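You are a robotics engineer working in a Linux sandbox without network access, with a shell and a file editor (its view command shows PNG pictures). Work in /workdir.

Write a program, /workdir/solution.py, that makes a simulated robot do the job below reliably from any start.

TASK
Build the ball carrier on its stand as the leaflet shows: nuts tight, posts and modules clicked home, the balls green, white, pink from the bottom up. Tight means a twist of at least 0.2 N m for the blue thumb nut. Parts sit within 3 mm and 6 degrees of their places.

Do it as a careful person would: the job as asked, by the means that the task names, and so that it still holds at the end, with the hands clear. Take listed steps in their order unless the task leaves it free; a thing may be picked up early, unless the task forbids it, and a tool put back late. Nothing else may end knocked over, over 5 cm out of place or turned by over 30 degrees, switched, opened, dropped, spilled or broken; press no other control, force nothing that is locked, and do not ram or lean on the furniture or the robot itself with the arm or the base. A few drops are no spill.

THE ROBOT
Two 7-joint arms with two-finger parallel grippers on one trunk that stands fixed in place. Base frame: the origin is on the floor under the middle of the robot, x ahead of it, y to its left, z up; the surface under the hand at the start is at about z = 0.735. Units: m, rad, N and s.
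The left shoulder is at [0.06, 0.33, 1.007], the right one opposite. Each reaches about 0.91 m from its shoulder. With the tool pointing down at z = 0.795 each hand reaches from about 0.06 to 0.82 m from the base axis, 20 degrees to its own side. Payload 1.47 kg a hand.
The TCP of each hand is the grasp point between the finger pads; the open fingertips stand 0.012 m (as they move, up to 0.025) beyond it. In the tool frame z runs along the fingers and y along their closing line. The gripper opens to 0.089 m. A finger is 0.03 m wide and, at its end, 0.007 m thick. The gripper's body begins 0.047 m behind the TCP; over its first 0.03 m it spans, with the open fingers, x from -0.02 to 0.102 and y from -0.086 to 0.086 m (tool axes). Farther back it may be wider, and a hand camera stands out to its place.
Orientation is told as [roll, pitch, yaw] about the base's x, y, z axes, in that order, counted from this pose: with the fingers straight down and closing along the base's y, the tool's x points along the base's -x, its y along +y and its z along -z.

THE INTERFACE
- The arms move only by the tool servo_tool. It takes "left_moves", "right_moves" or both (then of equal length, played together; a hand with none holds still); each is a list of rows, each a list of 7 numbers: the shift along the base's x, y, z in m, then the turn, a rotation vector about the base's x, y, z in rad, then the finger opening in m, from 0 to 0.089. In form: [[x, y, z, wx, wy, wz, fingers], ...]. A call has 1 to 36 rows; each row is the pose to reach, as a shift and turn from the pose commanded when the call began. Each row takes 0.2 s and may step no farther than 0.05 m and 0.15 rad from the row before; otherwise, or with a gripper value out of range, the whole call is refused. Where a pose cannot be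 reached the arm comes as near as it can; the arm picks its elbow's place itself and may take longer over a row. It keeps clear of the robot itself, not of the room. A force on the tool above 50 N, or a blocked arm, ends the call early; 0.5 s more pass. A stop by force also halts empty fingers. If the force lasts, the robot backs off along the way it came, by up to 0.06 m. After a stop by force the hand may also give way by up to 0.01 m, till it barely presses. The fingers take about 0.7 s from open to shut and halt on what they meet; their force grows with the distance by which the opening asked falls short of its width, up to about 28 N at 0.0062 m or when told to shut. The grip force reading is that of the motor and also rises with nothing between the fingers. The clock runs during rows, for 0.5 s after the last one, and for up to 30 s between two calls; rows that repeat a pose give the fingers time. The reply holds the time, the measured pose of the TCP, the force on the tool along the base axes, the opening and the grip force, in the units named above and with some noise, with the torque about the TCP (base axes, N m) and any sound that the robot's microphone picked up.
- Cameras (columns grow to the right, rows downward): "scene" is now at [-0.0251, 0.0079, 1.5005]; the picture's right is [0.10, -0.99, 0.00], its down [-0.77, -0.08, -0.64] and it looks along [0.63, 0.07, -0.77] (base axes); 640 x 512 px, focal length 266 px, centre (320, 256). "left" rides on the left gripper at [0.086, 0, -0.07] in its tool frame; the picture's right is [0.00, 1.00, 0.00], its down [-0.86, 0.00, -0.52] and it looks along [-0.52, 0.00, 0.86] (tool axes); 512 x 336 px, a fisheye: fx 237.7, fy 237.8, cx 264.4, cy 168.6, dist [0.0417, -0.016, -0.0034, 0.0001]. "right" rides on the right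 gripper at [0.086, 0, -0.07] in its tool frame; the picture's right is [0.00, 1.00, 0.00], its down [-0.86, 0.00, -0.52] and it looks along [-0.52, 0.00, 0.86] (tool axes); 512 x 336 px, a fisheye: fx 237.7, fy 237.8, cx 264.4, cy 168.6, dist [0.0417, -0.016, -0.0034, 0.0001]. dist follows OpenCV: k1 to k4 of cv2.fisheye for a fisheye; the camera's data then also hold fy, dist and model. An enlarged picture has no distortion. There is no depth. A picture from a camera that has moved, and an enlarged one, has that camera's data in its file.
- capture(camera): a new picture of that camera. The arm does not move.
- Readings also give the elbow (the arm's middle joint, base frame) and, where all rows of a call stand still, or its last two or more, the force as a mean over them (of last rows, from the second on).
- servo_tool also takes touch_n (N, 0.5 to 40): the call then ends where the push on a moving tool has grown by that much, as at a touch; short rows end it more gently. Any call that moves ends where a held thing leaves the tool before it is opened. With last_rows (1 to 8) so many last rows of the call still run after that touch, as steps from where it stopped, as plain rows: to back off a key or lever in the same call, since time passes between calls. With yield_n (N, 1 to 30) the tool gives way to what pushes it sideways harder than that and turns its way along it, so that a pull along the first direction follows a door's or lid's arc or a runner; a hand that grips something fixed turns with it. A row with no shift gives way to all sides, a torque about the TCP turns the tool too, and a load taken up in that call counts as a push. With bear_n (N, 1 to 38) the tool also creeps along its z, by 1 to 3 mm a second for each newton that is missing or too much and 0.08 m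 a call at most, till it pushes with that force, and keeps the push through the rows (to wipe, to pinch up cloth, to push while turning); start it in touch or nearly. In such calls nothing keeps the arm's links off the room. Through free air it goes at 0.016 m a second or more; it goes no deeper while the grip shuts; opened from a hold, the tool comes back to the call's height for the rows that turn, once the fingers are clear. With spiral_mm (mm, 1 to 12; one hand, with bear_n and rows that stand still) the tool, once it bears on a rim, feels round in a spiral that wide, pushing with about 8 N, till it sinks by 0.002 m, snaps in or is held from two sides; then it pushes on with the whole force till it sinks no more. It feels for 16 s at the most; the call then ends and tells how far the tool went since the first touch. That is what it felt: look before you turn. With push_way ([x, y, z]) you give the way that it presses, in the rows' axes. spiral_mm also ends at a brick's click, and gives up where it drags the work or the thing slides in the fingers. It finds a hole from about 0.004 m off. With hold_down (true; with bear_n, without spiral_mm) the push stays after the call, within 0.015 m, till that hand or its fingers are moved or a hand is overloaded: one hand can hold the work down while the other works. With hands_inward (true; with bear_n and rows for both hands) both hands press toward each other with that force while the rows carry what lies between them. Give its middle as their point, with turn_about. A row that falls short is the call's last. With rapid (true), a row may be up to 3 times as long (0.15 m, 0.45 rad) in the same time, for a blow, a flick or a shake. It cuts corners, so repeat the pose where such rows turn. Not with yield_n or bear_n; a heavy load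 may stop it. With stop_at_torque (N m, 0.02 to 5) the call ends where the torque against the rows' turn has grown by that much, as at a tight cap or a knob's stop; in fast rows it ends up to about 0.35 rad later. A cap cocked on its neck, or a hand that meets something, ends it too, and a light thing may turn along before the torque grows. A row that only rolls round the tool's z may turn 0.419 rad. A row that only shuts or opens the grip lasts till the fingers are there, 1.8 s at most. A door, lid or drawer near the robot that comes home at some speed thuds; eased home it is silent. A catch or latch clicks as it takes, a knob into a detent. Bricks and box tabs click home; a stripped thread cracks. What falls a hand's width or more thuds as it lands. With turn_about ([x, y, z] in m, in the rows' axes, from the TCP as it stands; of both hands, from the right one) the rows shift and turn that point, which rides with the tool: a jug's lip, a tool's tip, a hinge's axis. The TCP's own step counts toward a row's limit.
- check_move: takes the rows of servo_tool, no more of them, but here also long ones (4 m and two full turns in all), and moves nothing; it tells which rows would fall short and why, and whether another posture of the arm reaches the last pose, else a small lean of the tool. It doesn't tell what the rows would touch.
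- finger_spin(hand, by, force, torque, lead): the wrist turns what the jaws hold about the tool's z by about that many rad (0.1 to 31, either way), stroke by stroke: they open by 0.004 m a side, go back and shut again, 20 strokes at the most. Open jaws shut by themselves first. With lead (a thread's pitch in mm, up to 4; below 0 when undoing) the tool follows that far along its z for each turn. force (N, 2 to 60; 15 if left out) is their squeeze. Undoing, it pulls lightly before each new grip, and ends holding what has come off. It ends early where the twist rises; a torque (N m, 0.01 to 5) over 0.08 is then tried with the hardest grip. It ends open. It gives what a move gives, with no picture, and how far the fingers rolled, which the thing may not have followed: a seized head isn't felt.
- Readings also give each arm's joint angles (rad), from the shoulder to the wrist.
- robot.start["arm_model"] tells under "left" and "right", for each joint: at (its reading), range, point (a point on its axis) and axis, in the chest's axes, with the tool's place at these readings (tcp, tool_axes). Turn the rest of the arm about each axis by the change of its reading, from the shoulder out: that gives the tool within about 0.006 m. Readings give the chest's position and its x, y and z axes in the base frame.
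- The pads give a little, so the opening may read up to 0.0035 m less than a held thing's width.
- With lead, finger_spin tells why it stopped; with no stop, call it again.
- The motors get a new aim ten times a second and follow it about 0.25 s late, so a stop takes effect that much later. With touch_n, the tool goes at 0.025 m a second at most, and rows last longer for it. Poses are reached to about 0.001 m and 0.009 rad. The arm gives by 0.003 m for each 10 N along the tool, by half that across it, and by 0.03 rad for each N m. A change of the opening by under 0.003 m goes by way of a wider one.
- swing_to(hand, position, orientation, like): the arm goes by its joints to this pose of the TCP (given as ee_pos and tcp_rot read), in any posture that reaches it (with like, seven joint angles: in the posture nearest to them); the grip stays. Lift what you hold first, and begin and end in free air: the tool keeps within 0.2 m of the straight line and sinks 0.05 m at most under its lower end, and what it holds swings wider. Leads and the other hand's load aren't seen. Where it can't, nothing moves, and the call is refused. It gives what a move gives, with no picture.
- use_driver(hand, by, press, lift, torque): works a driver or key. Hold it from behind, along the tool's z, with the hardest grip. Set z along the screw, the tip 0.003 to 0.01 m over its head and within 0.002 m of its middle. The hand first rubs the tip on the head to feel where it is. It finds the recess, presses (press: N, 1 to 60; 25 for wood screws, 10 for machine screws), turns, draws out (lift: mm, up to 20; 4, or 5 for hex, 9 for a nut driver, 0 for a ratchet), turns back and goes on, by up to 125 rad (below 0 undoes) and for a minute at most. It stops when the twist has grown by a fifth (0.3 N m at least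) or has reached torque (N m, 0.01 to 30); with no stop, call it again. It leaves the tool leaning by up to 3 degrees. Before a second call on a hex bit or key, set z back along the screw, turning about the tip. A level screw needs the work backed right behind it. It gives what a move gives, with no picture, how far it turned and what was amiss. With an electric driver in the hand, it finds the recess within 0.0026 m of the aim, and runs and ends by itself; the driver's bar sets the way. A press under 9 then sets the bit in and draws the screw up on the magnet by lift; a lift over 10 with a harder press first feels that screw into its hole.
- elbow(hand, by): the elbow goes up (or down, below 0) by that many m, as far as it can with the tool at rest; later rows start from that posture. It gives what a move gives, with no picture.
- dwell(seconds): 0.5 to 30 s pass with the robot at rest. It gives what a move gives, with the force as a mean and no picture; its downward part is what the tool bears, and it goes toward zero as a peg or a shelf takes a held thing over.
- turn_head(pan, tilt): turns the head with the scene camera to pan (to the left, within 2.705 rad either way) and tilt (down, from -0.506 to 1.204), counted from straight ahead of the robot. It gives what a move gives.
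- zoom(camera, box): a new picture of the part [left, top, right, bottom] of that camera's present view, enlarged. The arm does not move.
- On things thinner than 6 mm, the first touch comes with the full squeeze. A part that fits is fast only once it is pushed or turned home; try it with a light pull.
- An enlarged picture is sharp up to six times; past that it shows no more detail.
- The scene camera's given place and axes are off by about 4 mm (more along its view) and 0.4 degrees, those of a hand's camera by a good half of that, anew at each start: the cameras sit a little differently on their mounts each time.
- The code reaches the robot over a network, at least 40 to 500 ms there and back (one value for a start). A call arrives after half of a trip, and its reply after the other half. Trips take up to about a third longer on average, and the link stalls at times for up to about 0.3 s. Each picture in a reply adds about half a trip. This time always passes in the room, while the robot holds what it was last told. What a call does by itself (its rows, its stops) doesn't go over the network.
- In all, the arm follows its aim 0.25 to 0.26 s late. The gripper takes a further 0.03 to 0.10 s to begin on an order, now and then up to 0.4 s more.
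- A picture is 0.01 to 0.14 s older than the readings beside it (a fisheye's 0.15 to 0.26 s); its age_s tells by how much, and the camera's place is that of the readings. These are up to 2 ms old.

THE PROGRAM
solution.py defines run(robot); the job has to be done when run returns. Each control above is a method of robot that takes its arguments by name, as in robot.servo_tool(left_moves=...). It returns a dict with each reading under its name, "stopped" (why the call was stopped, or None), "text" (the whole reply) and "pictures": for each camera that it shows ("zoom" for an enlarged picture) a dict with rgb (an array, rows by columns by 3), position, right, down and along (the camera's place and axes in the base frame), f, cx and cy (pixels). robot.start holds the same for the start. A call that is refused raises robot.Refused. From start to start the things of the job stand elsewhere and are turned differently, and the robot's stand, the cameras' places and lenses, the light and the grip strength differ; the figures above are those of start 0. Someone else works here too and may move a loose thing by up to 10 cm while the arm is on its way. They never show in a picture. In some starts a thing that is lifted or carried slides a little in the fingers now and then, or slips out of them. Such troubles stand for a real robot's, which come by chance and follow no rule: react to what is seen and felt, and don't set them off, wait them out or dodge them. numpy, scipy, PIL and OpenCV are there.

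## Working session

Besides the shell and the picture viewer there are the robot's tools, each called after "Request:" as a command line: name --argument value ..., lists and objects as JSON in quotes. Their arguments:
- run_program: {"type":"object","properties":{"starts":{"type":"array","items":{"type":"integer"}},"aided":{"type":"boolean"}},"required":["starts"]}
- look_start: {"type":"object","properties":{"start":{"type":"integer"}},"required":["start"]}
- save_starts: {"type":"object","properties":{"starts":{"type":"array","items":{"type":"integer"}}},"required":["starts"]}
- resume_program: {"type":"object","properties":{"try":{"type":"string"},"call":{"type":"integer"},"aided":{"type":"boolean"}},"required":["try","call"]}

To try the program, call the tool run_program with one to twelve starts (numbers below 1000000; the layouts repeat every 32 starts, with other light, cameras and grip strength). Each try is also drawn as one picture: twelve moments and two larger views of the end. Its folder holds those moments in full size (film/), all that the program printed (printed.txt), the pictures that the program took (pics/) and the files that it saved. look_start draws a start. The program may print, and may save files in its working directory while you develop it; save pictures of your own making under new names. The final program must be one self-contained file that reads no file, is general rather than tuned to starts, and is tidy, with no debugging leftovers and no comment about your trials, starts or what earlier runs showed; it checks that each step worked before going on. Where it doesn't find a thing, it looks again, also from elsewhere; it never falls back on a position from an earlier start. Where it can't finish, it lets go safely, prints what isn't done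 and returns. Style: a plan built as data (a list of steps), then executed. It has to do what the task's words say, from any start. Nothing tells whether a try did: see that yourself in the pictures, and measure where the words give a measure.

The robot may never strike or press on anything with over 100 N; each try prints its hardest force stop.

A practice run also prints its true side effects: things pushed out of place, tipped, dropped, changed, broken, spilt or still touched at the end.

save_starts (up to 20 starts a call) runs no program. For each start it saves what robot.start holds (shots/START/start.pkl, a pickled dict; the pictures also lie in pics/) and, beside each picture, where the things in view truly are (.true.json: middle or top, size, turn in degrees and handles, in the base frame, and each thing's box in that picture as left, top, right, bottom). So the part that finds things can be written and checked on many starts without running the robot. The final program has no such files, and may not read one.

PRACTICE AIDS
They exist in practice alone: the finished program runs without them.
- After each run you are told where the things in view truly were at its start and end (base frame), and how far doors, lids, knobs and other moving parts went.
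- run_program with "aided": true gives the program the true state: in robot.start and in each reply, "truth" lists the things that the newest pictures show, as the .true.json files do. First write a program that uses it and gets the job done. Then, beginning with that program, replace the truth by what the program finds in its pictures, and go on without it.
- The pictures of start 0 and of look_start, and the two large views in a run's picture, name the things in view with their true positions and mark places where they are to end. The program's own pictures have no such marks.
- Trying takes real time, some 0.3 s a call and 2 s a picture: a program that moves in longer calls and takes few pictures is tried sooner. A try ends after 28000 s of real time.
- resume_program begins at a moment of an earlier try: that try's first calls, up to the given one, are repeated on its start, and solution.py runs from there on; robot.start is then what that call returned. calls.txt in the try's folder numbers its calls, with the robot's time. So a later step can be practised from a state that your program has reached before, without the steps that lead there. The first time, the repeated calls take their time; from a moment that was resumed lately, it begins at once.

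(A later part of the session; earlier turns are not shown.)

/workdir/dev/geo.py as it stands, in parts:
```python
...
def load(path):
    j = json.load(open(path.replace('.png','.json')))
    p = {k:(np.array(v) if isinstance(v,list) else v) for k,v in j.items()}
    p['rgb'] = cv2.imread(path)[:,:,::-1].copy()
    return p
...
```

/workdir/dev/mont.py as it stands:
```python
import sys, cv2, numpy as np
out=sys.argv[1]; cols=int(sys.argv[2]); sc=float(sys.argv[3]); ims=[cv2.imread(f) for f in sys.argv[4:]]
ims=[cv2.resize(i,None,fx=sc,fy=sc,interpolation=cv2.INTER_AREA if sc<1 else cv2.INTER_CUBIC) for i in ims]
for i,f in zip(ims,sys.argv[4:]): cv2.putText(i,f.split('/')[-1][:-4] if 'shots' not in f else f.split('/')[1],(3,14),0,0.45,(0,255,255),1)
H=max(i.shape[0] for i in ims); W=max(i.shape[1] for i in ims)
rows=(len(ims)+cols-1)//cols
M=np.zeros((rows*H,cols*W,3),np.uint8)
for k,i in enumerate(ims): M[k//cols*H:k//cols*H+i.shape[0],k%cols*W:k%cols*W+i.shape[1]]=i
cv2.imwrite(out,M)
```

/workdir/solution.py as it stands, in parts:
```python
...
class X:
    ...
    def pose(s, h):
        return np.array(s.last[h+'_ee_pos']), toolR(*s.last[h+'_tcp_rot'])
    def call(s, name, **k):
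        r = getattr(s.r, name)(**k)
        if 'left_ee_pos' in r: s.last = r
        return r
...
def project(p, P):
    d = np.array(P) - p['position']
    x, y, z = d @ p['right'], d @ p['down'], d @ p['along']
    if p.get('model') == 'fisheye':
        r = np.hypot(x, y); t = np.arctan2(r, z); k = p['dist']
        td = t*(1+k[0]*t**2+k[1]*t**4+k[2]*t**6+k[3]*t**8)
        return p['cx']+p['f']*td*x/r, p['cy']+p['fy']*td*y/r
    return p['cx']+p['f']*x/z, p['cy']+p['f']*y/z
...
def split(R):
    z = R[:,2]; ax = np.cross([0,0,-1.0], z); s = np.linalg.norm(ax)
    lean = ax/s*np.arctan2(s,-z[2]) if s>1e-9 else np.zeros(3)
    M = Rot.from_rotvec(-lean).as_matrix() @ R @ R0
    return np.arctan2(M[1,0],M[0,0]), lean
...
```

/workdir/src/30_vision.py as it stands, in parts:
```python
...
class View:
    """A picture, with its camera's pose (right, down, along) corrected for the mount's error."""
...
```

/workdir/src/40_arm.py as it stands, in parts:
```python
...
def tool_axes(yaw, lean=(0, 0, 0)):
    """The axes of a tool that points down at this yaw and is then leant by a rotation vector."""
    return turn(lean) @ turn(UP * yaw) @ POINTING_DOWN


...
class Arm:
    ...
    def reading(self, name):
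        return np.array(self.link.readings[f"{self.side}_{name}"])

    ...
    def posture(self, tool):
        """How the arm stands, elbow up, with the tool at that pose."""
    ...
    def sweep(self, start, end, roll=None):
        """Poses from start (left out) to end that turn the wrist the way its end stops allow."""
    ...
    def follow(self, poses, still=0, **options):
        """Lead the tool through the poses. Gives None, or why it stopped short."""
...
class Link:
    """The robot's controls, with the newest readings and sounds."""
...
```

View /tmp/m.png

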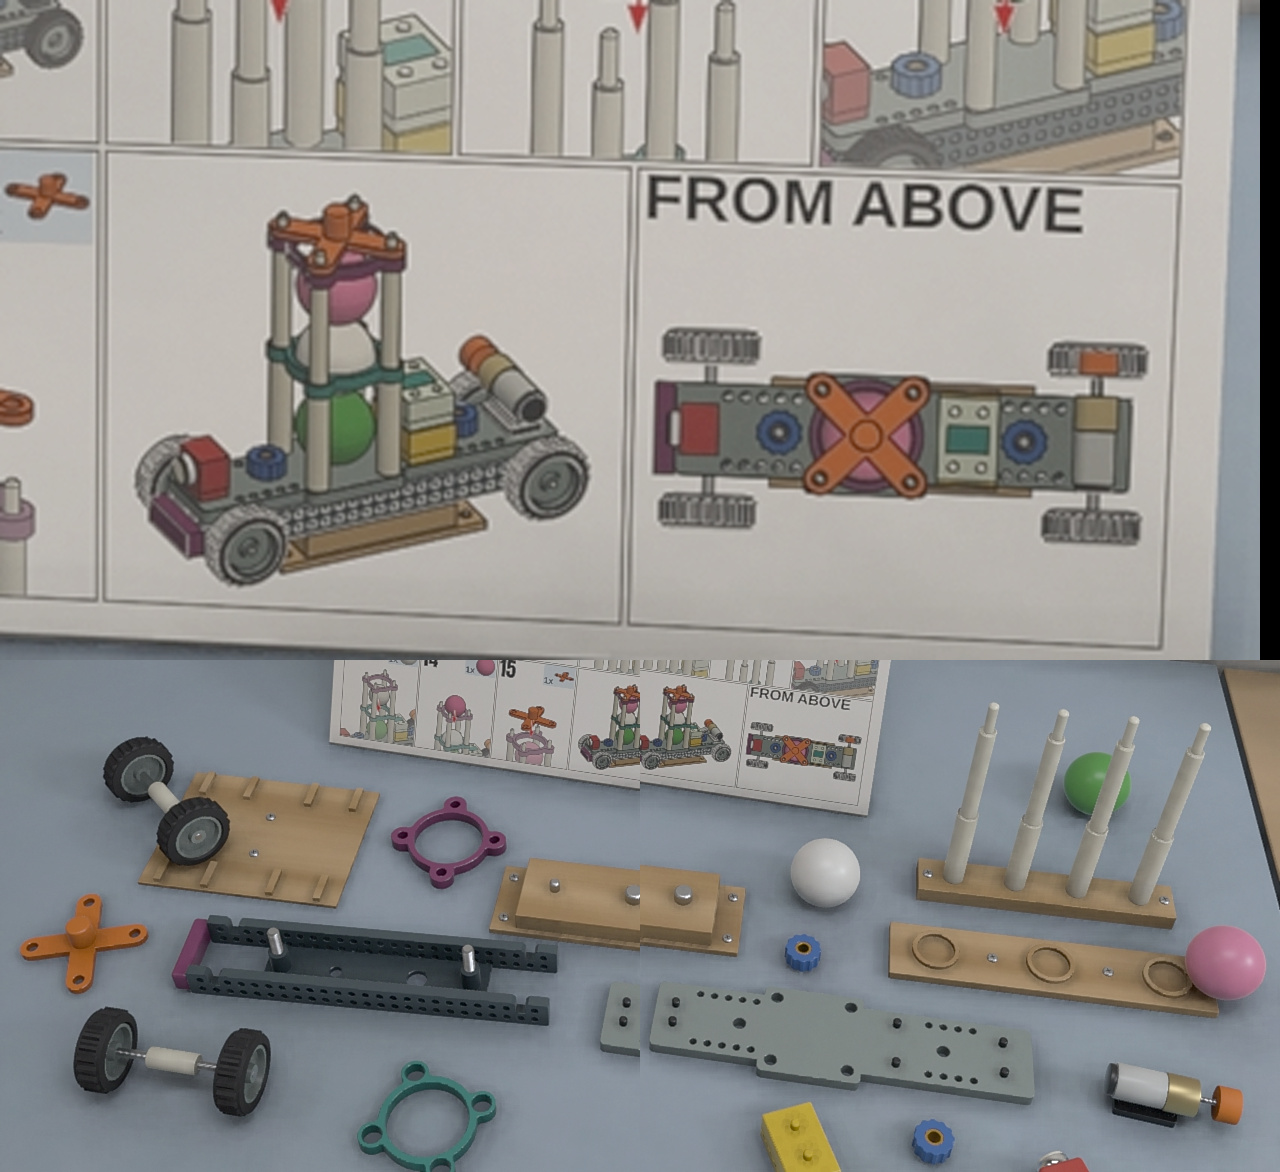

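```bash
cd /workdir && python - <<'E'
import pickle,numpy as np
np.set_printoptions(precision=2,suppress=True,linewidth=220)
for k in range(20):
    s=pickle.load(open(f'shots/{k}/start.pkl','rb'))
    p=s['pictures']
    print(k,np.array(s['left_ee_pos']),np.array(s['left_tcp_rot']),np.array(s['left_joint angles']),np.array(s['right_ee_pos']),np.array(s['right_joint angles']),round(p['scene']['f']),p['scene'].get('model'),round(p['left']['f']),np.array(s['chest position']))
print([k for k in s.keys()]); print(s['arm_model']['left'])
E
```

```text
0 [0.43 0.17 1.04] [0. 0. 0.] [ 0.69 -0.26 -0.25  2.1  -0.07  1.29 -2.67] [ 0.44 -0.15  1.04] [ 1.45 -0.36 -0.87  2.06 -0.28  1.33 -2.46] 266 None 238 [-0.   -0.    1.01]
1 [0.41 0.22 1.09] [0. 0. 0.] [ 1.06 -0.47 -0.57  2.05 -0.25  1.5  -2.58] [ 0.45 -0.1   1.05] [ 0.53 -0.08  0.    1.9   0.    1.32 -2.61] 247 None 238 [-0.    0.    1.01]
2 [0.47 0.25 1.01] [ 0. -0.  0.] [ 1.54 -0.53 -1.12  2.09 -0.48  1.33 -2.54] [ 0.43 -0.17  1.01] [ 1.45 -0.4  -0.9   2.16 -0.33  1.26 -2.45] 303 None 238 [ 0.   -0.    1.01]
3 [0.46 0.07 1.03] [0. 0. 0.] [ 0.44 -0.02  0.13  1.88  0.    1.28 -2.57] [ 0.4  -0.24  1.07] [ 1.31 -0.69 -0.74  2.16 -0.45  1.53 -2.43] 266 None 238 [-0.    0.    1.01]
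4 [0.4  0.23 1.08] [0. 0. 0.] [ 0.63 -0.43 -0.27  2.11 -0.11  1.44 -2.74] [ 0.44 -0.13  1.04] [ 0.96 -0.18 -0.45  2.   -0.08  1.31 -2.6 ] 246 None 238 [0.   0.   1.01]
5 [0.45 0.12 1.05] [0. 0. 0.] [ 0.79 -0.14 -0.28  1.96 -0.04  1.32 -2.61] [ 0.45 -0.28  1.01] [ 1.33 -0.58 -0.99  2.18 -0.49  1.33 -2.6 ] 247 None 238 [-0.    0.    1.01]
6 [0.44 0.13 1.04] [0. 0. 0.] [ 1.02 -0.18 -0.49  1.99 -0.09  1.31 -2.59] [ 0.41 -0.21  1.08] [ 1.39 -0.56 -0.79  2.05 -0.39  1.52 -2.43] 303 None 238 [0.   0.   1.01]
7 [0.39 0.06 1.07] [0. 0. 0.] [ 0.62 -0.19  0.06  1.94  0.01  1.39 -2.46] [ 0.38 -0.26  1.08] [ 1.29 -0.78 -0.72  2.16 -0.48  1.61 -2.42] 272 None 238 [0.   0.   1.01]
8 [0.4  0.23 1.08] [0. 0. 0.] [ 0.85 -0.48 -0.44  2.13 -0.2   1.45 -2.67] [ 0.45 -0.1   1.03] [ 0.56 -0.07 -0.02  1.93 -0.    1.28 -2.6 ] 295 None 238 [-0.   -0.    1.01]
9 [0.43 0.17 1.04] [0. 0. 0.] [ 0.69 -0.27 -0.25  2.1  -0.07  1.29 -2.67] [ 0.38 -0.1   1.08] [ 0.87 -0.29 -0.2   2.   -0.06  1.43 -2.46] 272 None 238 [ 0.   -0.    1.01]
10 [0.42 0.18 1.07] [0. 0. 0.] [ 0.68 -0.3  -0.25  2.03 -0.07  1.41 -2.69] [ 0.44 -0.14  0.99] [ 1.35 -0.24 -0.82  2.16 -0.19  1.16 -2.52] 246 None 238 [0.   0.   1.01]
11 [0.44 0.14 1.06] [0. 0. 0.] [ 0.93 -0.19 -0.41  1.97 -0.08  1.35 -2.61] [ 0.43 -0.28  1.03] [ 1.14 -0.55 -0.81  2.19 -0.4   1.37 -2.65] 239 None 238 [-0.    0.    1.01]
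12 [0.45 0.12 1.01] [0. 0. 0.] [ 0.83 -0.13 -0.31  2.06 -0.04  1.21 -2.61] [ 0.44 -0.22  1.03] [ 1.38 -0.5  -0.91  2.12 -0.4   1.36 -2.52] 255 None 238 [-0.   -0.    1.01]
13 [0.46 0.27 1.  ] [ 0. -0.  0.] [ 1.47 -0.59 -1.07  2.14 -0.53  1.34 -2.54] [ 0.48 -0.12  1.06] [ 0.39 -0.04  0.07  1.83  0.    1.35 -2.68] 264 None 238 [-0.    0.    1.01]
14 [0.39 0.24 1.08] [0. 0. 0.] [ 1.3  -0.68 -0.73  2.14 -0.43  1.55 -2.44] [ 0.38 -0.09  1.07] [ 0.8  -0.26 -0.13  2.   -0.03  1.4  -2.46] 283 None 238 [ 0.   -0.    1.01]
15 [0.49 0.18 0.98] [0. 0. 0.] [ 0.3  -0.06  0.03  2.06  0.    1.13 -2.81] [ 0.43 -0.16  1.02] [ 1.45 -0.4  -0.89  2.13 -0.32  1.29 -2.45] 292 None 238 [-0.   -0.    1.01]
16 [0.41 0.22 1.04] [0. 0. 0.] [ 0.65 -0.4  -0.29  2.21 -0.11  1.32 -2.72] [ 0.45 -0.12  1.04] [ 0.74 -0.13 -0.23  1.98 -0.03  1.29 -2.62] 300 None 238 [-0.   -0.    1.01]
17 [0.39 0.25 1.09] [0. 0. 0.] [ 1.04 -0.61 -0.57  2.13 -0.31  1.54 -2.58] [ 0.45 -0.11  1.02] [ 0.53 -0.1  -0.01  1.99  0.    1.25 -2.62] 244 None 238 [-0.   -0.    1.01]
18 [0.51 0.21 0.98] [0. 0. 0.] [-1.28  0.43  1.72  2.01 -0.45  1.23 -2.53] [ 0.45 -0.66  1.07] [-0.64  0.13 -0.07  1.6   0.01  1.41  2.43] 301 None 238 [-0.   -0.    1.01]
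19 [0.43 0.17 1.05] [0. 0. 0.] [ 0.69 -0.26 -0.25  2.06 -0.07  1.33 -2.67] [ 0.39 -0.25  1.08] [ 1.31 -0.73 -0.73  2.14 -0.46  1.59 -2.43] 274 None 238 [-0.    0.    1.01]
['stopped', 'text', 'clock', 'left_ee_pos', 'left_tcp_rot', 'left_contact_force', 'left_moment', 'left_gripper_width', 'left_finger_force', 'left_joint angles', 'left_elbow', 'right_ee_pos', 'right_tcp_rot', 'right_contact_force', 'right_moment', 'right_gripper_width', 'right_finger_force', 'right_joint angles', 'right_elbow', 'chest position', 'chest axes', 'head pan, tilt', 'pictures', 'arm_model']
{'at': [0.69412, -0.25744, -0.24644, 2.05722, -0.06405, 1.33483, -2.67088], 'range': [[-3.05433, 3.05433], [-2.02458, 2.05949], [-3.05433, 3.05433], [-0.05236, 3.15905], [-3.05433, 3.05433], [-1.65806, 3.10669], [-3.05433, 3.05433]], 'point': [[0.06, 0.33, 0.0], [0.06, 0.33, 0.0], [0.0027, 0.3777, 0.2833], [0.0487, 0.3561, 0.2963], [0.3639, 0.2013, 0.2914], [0.3639, 0.2013, 0.2914], [0.4317, 0.1669, 0.1944]], 'axis': [[0.0, 0.0, -1.0], [0.6398, 0.7686, 0.0], [0.1956, -0.1628, -0.9671], [0.439, 0.8963, -0.0621], [-0.8666, 0.4407, 0.2339], [0.4533, 0.8914, 0.0001], [0.0, -0.0001, 1.0]], 'slides': [False, False, False, False, False, False, False], 'tcp': [0.4316, 0.1669, 0.0446], 'tool_axes': [[-1.0, -0.0003, 0.0], [-0.0003, 1.0, 0.0001], [0.0, 0.0001, -1.0]]}
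```

```bash
cd /workdir && cat > dev/build.sh <<'E'
#!/bin/bash
# usage: dev/build.sh [extra files]  -> solution.py
cd /workdir; out=solution.py; : > $out; first=1
for f in src/*.py "$@"; do [ $first = 1 ] || printf '\n\n' >> $out; first=0; cat $f >> $out; done
python -m py_compile $out && wc -l $out
E
chmod +x dev/build.sh
cat > dev/r_data.py <<'E'
import pickle
def run(robot):
    link=Link(robot); arms=[Arm(link,s) for s in ('left','right')]
    for arm in arms:
        r=link.call('elbow',hand=arm.side,by=0.2); print(arm.side,'elbow',arm.reading('joint angles'),arm.reading('ee_pos'),r['text'].split('\n')[0][:100]); arm.aim=arm.tool
        park=pose([0.28,arm.sign*0.52,1.08],rotation=tool_axes(arm.sign*0.7+np.pi*0.6*arm.sign))
        print(arm.follow(arm.sweep(arm.aim,park,arm.roll)),arm.reading('joint angles'),arm.roll,arm.posture(arm.tool).roll)
        r=link.call('elbow',hand=arm.side,by=0.2); print(arm.side,'elbow',arm.reading('joint angles'),arm.roll,arm.posture(arm.tool).roll,link.readings['clock'])
    link.call('turn_head',pan=0.08,tilt=0.9)
    whole=link.call('capture',camera='scene')['pictures']['scene']
    v=View(whole)
    px=v.project(np.array([[x,y,z] for x,z in ((0.24,0.735),(0.92,0.735),(0.75,0.93)) for y in (-0.5,0.66)]))
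    lo,hi=px.min(0),px.max(0); print(lo,hi)
    h=hi[1]-lo[1]; w=h*1.25; n=int(np.ceil((hi[0]-lo[0])/w))
    tiles=[]
    for x in np.linspace(lo[0],hi[0]-w,n):
        box=[int(x),int(lo[1]),int(x)+int(w),int(lo[1])+int(h)]
        r=link.call('zoom',camera='scene',box=box); tiles.append(r['pictures']['zoom']); print(box,tiles[-1]['f'],tiles[-1]['rgb'].shape)
    pickle.dump(dict(whole=whole,tiles=tiles,truth=r.get('truth')),open('scene.pkl','wb'))
E
dev/build.sh dev/r_data.py
```

```text
695 solution.py
```

Request:
run_program --starts '[0,1,2,18]' --aided true

```text
start 0: the program ran to its end; ended at 18 s after 10 calls; force stops 0; side effects: none; picture: runs/008_start0/film.png
truly, at the start (base frame, m): cart chassis middle [0.537, 0.263, 0.758], turned -87.0 degrees; wheelset middle [0.432, 0.363, 0.763], turned -1.0 degrees; wheelset middle [0.661, 0.462, 0.765], turned -41.0 degrees; cart deck middle [0.526, -0.042, 0.743], turned -91.0 degrees; teal rack frame middle [0.427, 0.191, 0.74], turned -108.0 degrees; purple rack frame middle [0.673, 0.235, 0.74], turned 140.0 degrees; green cargo ball middle [0.791, -0.236, 0.761], turned -53.0 degrees; white cargo ball middle [0.661, -0.023, 0.761], turned 99.0 degrees; pink cargo ball middle [0.613, -0.305, 0.769], turned 81.0 degrees; rack cross middle [0.534, 0.48, 0.747], turned 64.0 degrees; blue thumb nut middle [0.456, -0.105, 0.742], turned 48.0 degrees; blue thumb nut middle [0.596, -0.012, 0.742], turned 75.0 degrees; drive motor middle [0.508, -0.258, 0.752], turned 173.0 degrees; battery block middle [0.434, -0.02, 0.75], turned 115.0 degrees; receiver block middle [0.401, -0.091, 0.746], turned -175.0 degrees; headlamp middle [0.436, -0.182, 0.75], turned -156.0 degrees
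truly, at the end (base frame, m): cart chassis middle [0.537, 0.263, 0.758], turned -87.0 degrees; wheelset middle [0.432, 0.363, 0.763], turned -1.0 degrees; wheelset middle [0.661, 0.462, 0.765], turned -41.0 degrees; cart deck middle [0.526, -0.042, 0.743], turned -91.0 degrees; teal rack frame middle [0.427, 0.191, 0.74], turned -108.0 degrees; purple rack frame middle [0.673, 0.235, 0.74], turned 140.0 degrees; green cargo ball middle [0.791, -0.236, 0.761], turned -53.0 degrees; white cargo ball middle [0.661, -0.023, 0.761], turned 99.0 degrees; pink cargo ball middle [0.613, -0.305, 0.769], turned 81.0 degrees; rack cross middle [0.534, 0.48, 0.747], turned 64.0 degrees; blue thumb nut middle [0.456, -0.105, 0.742], turned 48.0 degrees; blue thumb nut middle [0.596, -0.012, 0.742], turned 75.0 degrees; drive motor middle [0.508, -0.258, 0.752], turned 173.0 degrees; battery block middle [0.434, -0.02, 0.75], turned 115.0 degrees; receiver block middle [0.401, -0.091, 0.746], turned -175.0 degrees; headlamp middle [0.436, -0.182, 0.75], turned -156.0 degrees
left elbow [ 0.691 -0.26  -0.248  2.101 -0.066  1.295 -2.674] [0.4308 0.1687 1.0373] clock: 1.3
None [-0.201 -0.691 -0.344  2.269 -0.213  1.539 -1.016] 2.125592653589793 1.87695993396707
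left elbow [-0.387 -0.66  -0.22   2.274 -0.134  1.52  -1.11 ] 2.031592653589793 1.8745588141610399 7.5
right elbow [ 1.271 -0.304 -0.731  2.066 -0.208  1.309 -2.527] [ 0.436  -0.1545  1.0365] clock: 8.8
None [ 0.166 -0.808 -0.555  2.25  -0.386  1.614 -0.808] 3.949592653589793 4.4095551151742605
right elbow [-0.255 -0.679 -0.311  2.269 -0.19   1.531 -1.045] 4.186592653589793 4.408422080690351 15.0
[109.11320844 174.29403482] [509.65538703 363.61546125]
[109, 174, 345, 363] 721.5 (512, 640, 3)
[273, 174, 509, 363] 721.5 (512, 640, 3)

start 1: the program ran to its end; ended at 18 s after 10 calls; force stops 0; side effects: none; picture: runs/008_start1/film.png
truly, at the start (base frame, m): cart chassis middle [0.537, 0.335, 0.758], turned -90.0 degrees; wheelset middle [0.834, 0.583, 0.763], turned -94.0 degrees; wheelset middle [0.679, 0.329, 0.763], turned 70.0 degrees; cart deck middle [0.506, 0.01, 0.743], turned -86.0 degrees; teal rack frame middle [0.432, 0.309, 0.74], turned -98.0 degrees; purple rack frame middle [0.411, 0.409, 0.74], turned -97.0 degrees; green cargo ball middle [0.7, -0.22, 0.761], turned -28.0 degrees; white cargo ball middle [0.722, 0.224, 0.761], turned 31.0 degrees; pink cargo ball middle [0.74, -0.108, 0.761], turned -151.0 degrees; rack cross middle [0.502, 0.538, 0.747], turned -160.0 degrees; blue thumb nut middle [0.403, 0.498, 0.742], turned -118.0 degrees; blue thumb nut middle [0.708, 0.136, 0.742], turned -118.0 degrees; drive motor middle [0.419, -0.196, 0.752], turned 131.0 degrees; battery block middle [0.4, 0.055, 0.75], turned 77.0 degrees; receiver block middle [0.518, -0.171, 0.746], turned -160.0 degrees; headlamp middle [0.552, -0.245, 0.75], turned 67.0 degrees
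truly, at the end (base frame, m): cart chassis middle [0.537, 0.335, 0.758], turned -90.0 degrees; wheelset middle [0.834, 0.583, 0.763], turned -94.0 degrees; wheelset middle [0.679, 0.329, 0.763], turned 70.0 degrees; cart deck middle [0.506, 0.01, 0.743], turned -86.0 degrees; teal rack frame middle [0.432, 0.309, 0.74], turned -98.0 degrees; purple rack frame middle [0.411, 0.409, 0.74], turned -97.0 degrees; green cargo ball middle [0.7, -0.22, 0.761], turned -28.0 degrees; white cargo ball middle [0.722, 0.224, 0.761], turned 31.0 degrees; pink cargo ball middle [0.74, -0.108, 0.761], turned -151.0 degrees; rack cross middle [0.502, 0.538, 0.747], turned -160.0 degrees; blue thumb nut middle [0.403, 0.498, 0.742], turned -118.0 degrees; blue thumb nut middle [0.708, 0.136, 0.742], turned -118.0 degrees; drive motor middle [0.419, -0.196, 0.752], turned 131.0 degrees; battery block middle [0.4, 0.055, 0.75], turned 77.0 degrees; receiver block middle [0.518, -0.171, 0.746], turned -160.0 degrees; headlamp middle [0.552, -0.245, 0.75], turned 67.0 degrees
left elbow [ 0.885 -0.429 -0.447  2.058 -0.182  1.478 -2.651] [0.4083 0.218  1.0904] clock: 1.5
None [-0.07  -0.721 -0.422  2.262 -0.272  1.557 -0.951] 2.190592653589793 1.872511457821953
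left elbow [-0.658 -0.634 -0.035  2.271 -0.019  1.504 -1.239] 1.902592653589793 1.8799724772537993 7.9
right elbow [ 5.310e-01 -8.400e-02  2.000e-03  1.901e+00  0.000e+00  1.325e+00
 -2.609e+00] [ 0.4519 -0.0994  1.0481] clock: 9.0
None [-0.297 -0.679 -0.291  2.279 -0.176  1.52  -1.07 ] 4.211592653589793 4.420923475687621
right elbow [-0.579 -0.646 -0.098  2.283 -0.056  1.501 -1.211] 4.352592653589793 4.4207016697099295 15.1
[124.45109559 180.05677346] [496.05387192 355.87786567]
[124, 180, 343, 355] 722.2 (512, 640, 3)
[276, 180, 495, 355] 722.2 (512, 640, 3)

start 2: the program ran to its end; ended at 17 s after 10 calls; force stops 0; side effects: none; picture: runs/008_start2/film.png
truly, at the start (base frame, m): cart chassis middle [0.467, 0.25, 0.758], turned -82.0 degrees; wheelset middle [0.568, 0.331, 0.765], turned 1.0 degrees; wheelset middle [0.645, 0.292, 0.765], turned 178.0 degrees; cart deck middle [0.468, -0.071, 0.743], turned -88.0 degrees; teal rack frame middle [0.356, 0.4, 0.74], turned 98.0 degrees; purple rack frame middle [0.357, 0.174, 0.74], turned -8.0 degrees; green cargo ball middle [0.364, -0.148, 0.761], turned -54.0 degrees; white cargo ball middle [0.563, -0.108, 0.769], turned 90.0 degrees; pink cargo ball middle [0.376, -0.254, 0.761], turned 45.0 degrees; rack cross middle [0.462, 0.498, 0.747], turned 42.0 degrees; blue thumb nut middle [0.633, -0.078, 0.742], turned -78.0 degrees; blue thumb nut middle [0.659, 0.1, 0.742], turned 76.0 degrees; drive motor middle [0.504, -0.328, 0.752], turned -100.0 degrees; battery block middle [0.363, -0.033, 0.75], turned 15.0 degrees; receiver block middle [0.649, 0.012, 0.746], turned 60.0 degrees; headlamp middle [0.738, -0.323, 0.75], turned 7.0 degrees
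truly, at the end (base frame, m): cart chassis middle [0.467, 0.25, 0.758], turned -82.0 degrees; wheelset middle [0.568, 0.331, 0.765], turned 1.0 degrees; wheelset middle [0.645, 0.292, 0.765], turned 178.0 degrees; cart deck middle [0.468, -0.071, 0.743], turned -88.0 degrees; teal rack frame middle [0.356, 0.4, 0.74], turned 98.0 degrees; purple rack frame middle [0.357, 0.174, 0.74], turned -8.0 degrees; green cargo ball middle [0.364, -0.148, 0.761], turned -54.0 degrees; white cargo ball middle [0.563, -0.108, 0.769], turned 90.0 degrees; pink cargo ball middle [0.376, -0.254, 0.761], turned 45.0 degrees; rack cross middle [0.462, 0.498, 0.747], turned 42.0 degrees; blue thumb nut middle [0.633, -0.078, 0.742], turned -78.0 degrees; blue thumb nut middle [0.659, 0.1, 0.742], turned 76.0 degrees; drive motor middle [0.504, -0.328, 0.752], turned -100.0 degrees; battery block middle [0.363, -0.033, 0.75], turned 15.0 degrees; receiver block middle [0.649, 0.012, 0.746], turned 60.0 degrees; headlamp middle [0.738, -0.323, 0.75], turned 7.0 degrees
left elbow [ 1.162 -0.298 -0.866  2.11  -0.241  1.236 -2.742] [0.4736 0.2472 1.0093] clock: 1.4
None [ 0.089 -0.778 -0.515  2.258 -0.353  1.595 -0.857] 2.284592653589793 1.873018564271338
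left elbow [-0.478 -0.648 -0.159  2.274 -0.096  1.513 -1.157] 1.984592653589793 1.8746744550177692 7.5
right elbow [ 1.346 -0.361 -0.819  2.164 -0.276  1.241 -2.491] [ 0.4319 -0.1663  1.0071] clock: 8.6
None [ 0.182 -0.822 -0.56   2.257 -0.4    1.618 -0.798] 3.939592653589793 4.410801403024514
right elbow [-0.632 -0.642 -0.056  2.279 -0.033  1.503 -1.23 ] 4.3715926535897935 4.410197897171723 14.9
[ 80.38897606 162.66949559] [535.69441275 378.03934689]
[80, 162, 349, 377] 720.5 (512, 640, 3)
[266, 162, 535, 377] 720.5 (512, 640, 3)

start 18: the program ran to its end; ended at 19 s after 11 calls; force stops 0; side effects: none; picture: runs/008_start18/film.png
truly, at the start (base frame, m): cart chassis middle [0.443, 0.255, 0.758], turned -88.0 degrees; wheelset middle [0.699, 0.503, 0.763], turned -165.0 degrees; wheelset middle [0.629, 0.309, 0.763], turned -36.0 degrees; cart deck middle [0.411, -0.039, 0.743], turned -90.0 degrees; teal rack frame middle [0.314, 0.125, 0.74], turned -159.0 degrees; purple rack frame middle [0.335, 0.317, 0.74], turned -117.0 degrees; green cargo ball middle [0.455, -0.278, 0.761], turned -55.0 degrees; white cargo ball middle [0.681, -0.294, 0.761], turned 106.0 degrees; pink cargo ball middle [0.75, -0.162, 0.761], turned -147.0 degrees; rack cross middle [0.403, 0.467, 0.747], turned -134.0 degrees; blue thumb nut middle [0.332, -0.055, 0.742], turned -75.0 degrees; blue thumb nut middle [0.31, 0.023, 0.742], turned -7.0 degrees; drive motor middle [0.602, -0.059, 0.752], turned -98.0 degrees; battery block middle [0.36, -0.263, 0.75], turned 136.0 degrees; receiver block middle [0.329, -0.134, 0.746], turned -68.0 degrees; headlamp middle [0.617, 0.048, 0.75], turned -149.0 degrees
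truly, at the end (base frame, m): cart chassis middle [0.443, 0.255, 0.758], turned -88.0 degrees; wheelset middle [0.699, 0.503, 0.763], turned -165.0 degrees; wheelset middle [0.629, 0.309, 0.763], turned -36.0 degrees; cart deck middle [0.411, -0.039, 0.743], turned -90.0 degrees; teal rack frame middle [0.314, 0.125, 0.74], turned -159.0 degrees; purple rack frame middle [0.335, 0.317, 0.74], turned -117.0 degrees; green cargo ball middle [0.455, -0.278, 0.761], turned -55.0 degrees; white cargo ball middle [0.681, -0.294, 0.761], turned 106.0 degrees; pink cargo ball middle [0.75, -0.162, 0.761], turned -147.0 degrees; rack cross middle [0.403, 0.467, 0.747], turned -134.0 degrees; blue thumb nut middle [0.332, -0.055, 0.742], turned -75.0 degrees; blue thumb nut middle [0.31, 0.023, 0.742], turned -7.0 degrees; drive motor middle [0.602, -0.059, 0.752], turned -98.0 degrees; battery block middle [0.36, -0.263, 0.75], turned 136.0 degrees; receiver block middle [0.329, -0.134, 0.746], turned -68.0 degrees; headlamp middle [0.617, 0.048, 0.75], turned -149.0 degrees
left elbow [-1.389  0.236  1.744  2.025 -0.253  1.169 -2.681] [0.5073 0.2104 0.9824] clock: 1.4
None [-2.684  0.963  2.473  2.234 -0.543  1.728 -0.614] 2.5275926535897932 1.880577063538325
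left elbow [-3.033  0.784  2.621  2.26  -0.361  1.595 -0.843] 2.298592653589793 1.8816389504105446 7.4
right elbow [-0.634  0.129 -0.073  1.604  0.01   1.408  2.433] [ 0.4542 -0.6634  1.0653] clock: 8.3
None [-0.255 -0.681 -0.309  2.276 -0.192  1.522 -1.047] 4.188592653589793 4.409779633215895
right elbow [-0.452 -0.649 -0.178  2.278 -0.106  1.504 -1.145] 4.286592653589793 4.408113177679693 16.6
[ 81.60245651 163.04889129] [534.61539114 377.38101739]
[81, 163, 348, 377] 721.0 (512, 640, 3)
[266, 163, 533, 377] 721.0 (512, 640, 3)
```

```bash
cd /workdir && ls runs/008_start1/pics; python dev/mont.py /tmp/m.png 2 1.0 runs/008_start1/pics/*zoom.png runs/008_start18/pics/*zoom.png
```

```text
000_left.json
000_left.png
000_right.json
000_right.png
000_scene.json
000_scene.png
010_scene.json
010_scene.png
011_zoom.json
011_zoom.png
012_zoom.json
012_zoom.png
```

View /tmp/m.png

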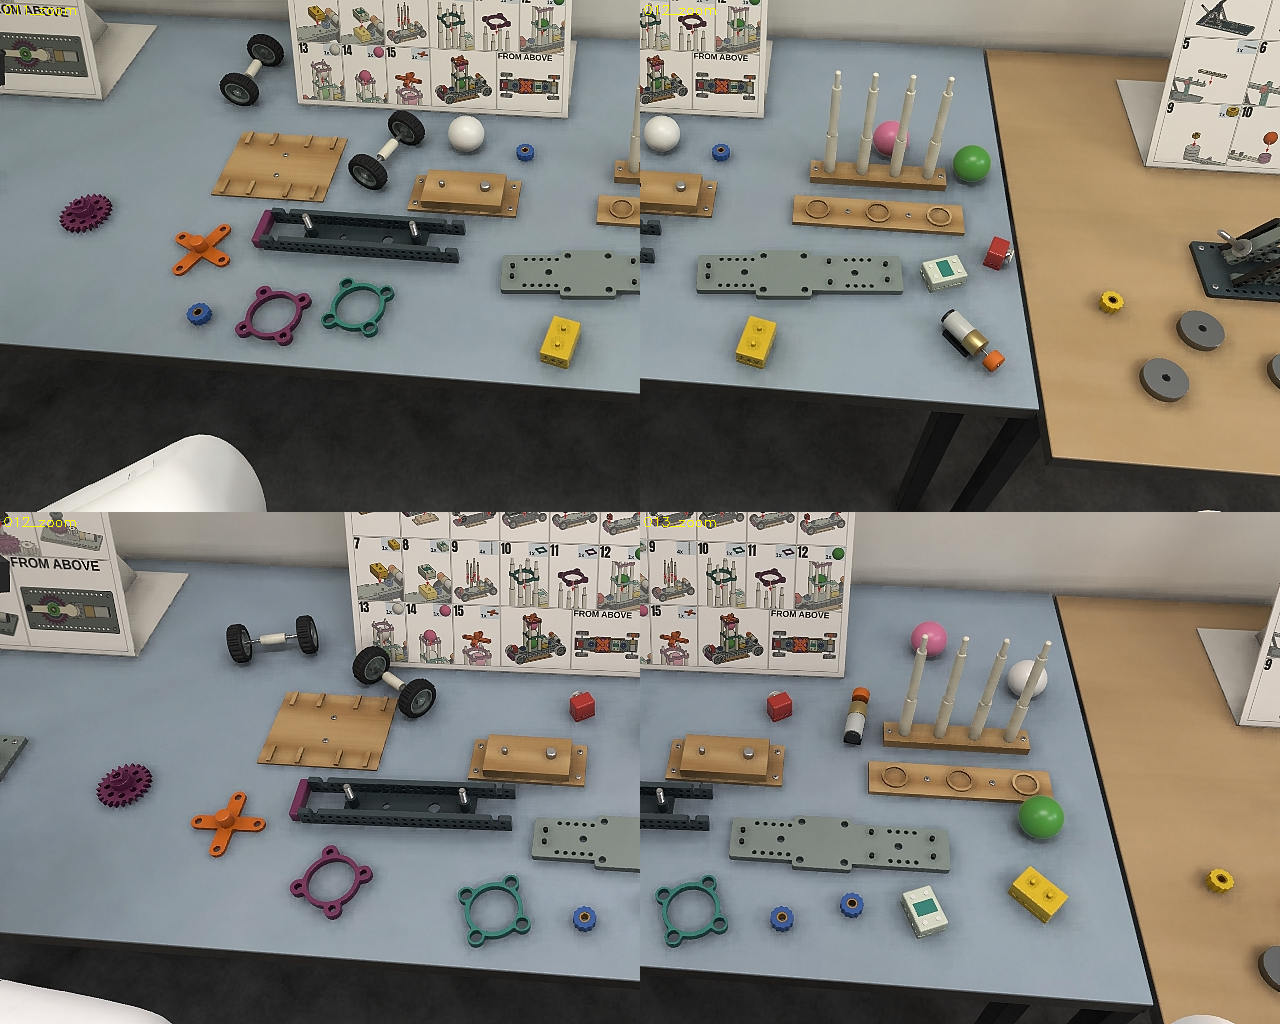

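```bash
cd /workdir && cat > dev/r_data.py <<'E'
import pickle
def run(robot):
    link=Link(robot); arms=[Arm(link,s) for s in ('left','right')]
    for arm in arms:
        park=pose([0.27,arm.sign*0.54,1.08],rotation=tool_axes(arm.sign*2.6))
        arm.follow(arm.sweep(arm.aim,park,arm.roll)); t=link.readings['clock']
        r=link.call('swing_to',hand=arm.side,position=list(park[:3,3]),orientation=[0,0,arm.sign*2.6],like=[-0.78,-0.6,0,2.25,0,1.5,-1.3])
        print(np.round(arm.reading('joint angles'),1),round(link.readings['clock']-t,1))
    link.call('turn_head',pan=0.08,tilt=0.9)
    whole=link.call('capture',camera='scene')['pictures']['scene']
    v=View(whole)
    px=v.project(np.array([[x,y,z] for x,z in ((0.24,0.735),(0.92,0.735),(0.75,0.93)) for y in (-0.5,0.66)]))
    lo,hi=px.min(0),px.max(0)
    h=hi[1]-lo[1]; w=h*1.25; n=int(np.ceil((hi[0]-lo[0])/w))
    tiles=[]
    for x in np.linspace(lo[0],hi[0]-w,n):
        box=[int(x),int(lo[1]),int(x)+int(w),int(lo[1])+int(h)]
        r=link.call('zoom',camera='scene',box=box); tiles.append(r['pictures']['zoom'])
    pickle.dump(dict(whole=whole,tiles=tiles,truth=r.get('truth')),open('scene.pkl','wb'))
E
dev/build.sh dev/r_data.py
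```

```text
695 solution.py
```

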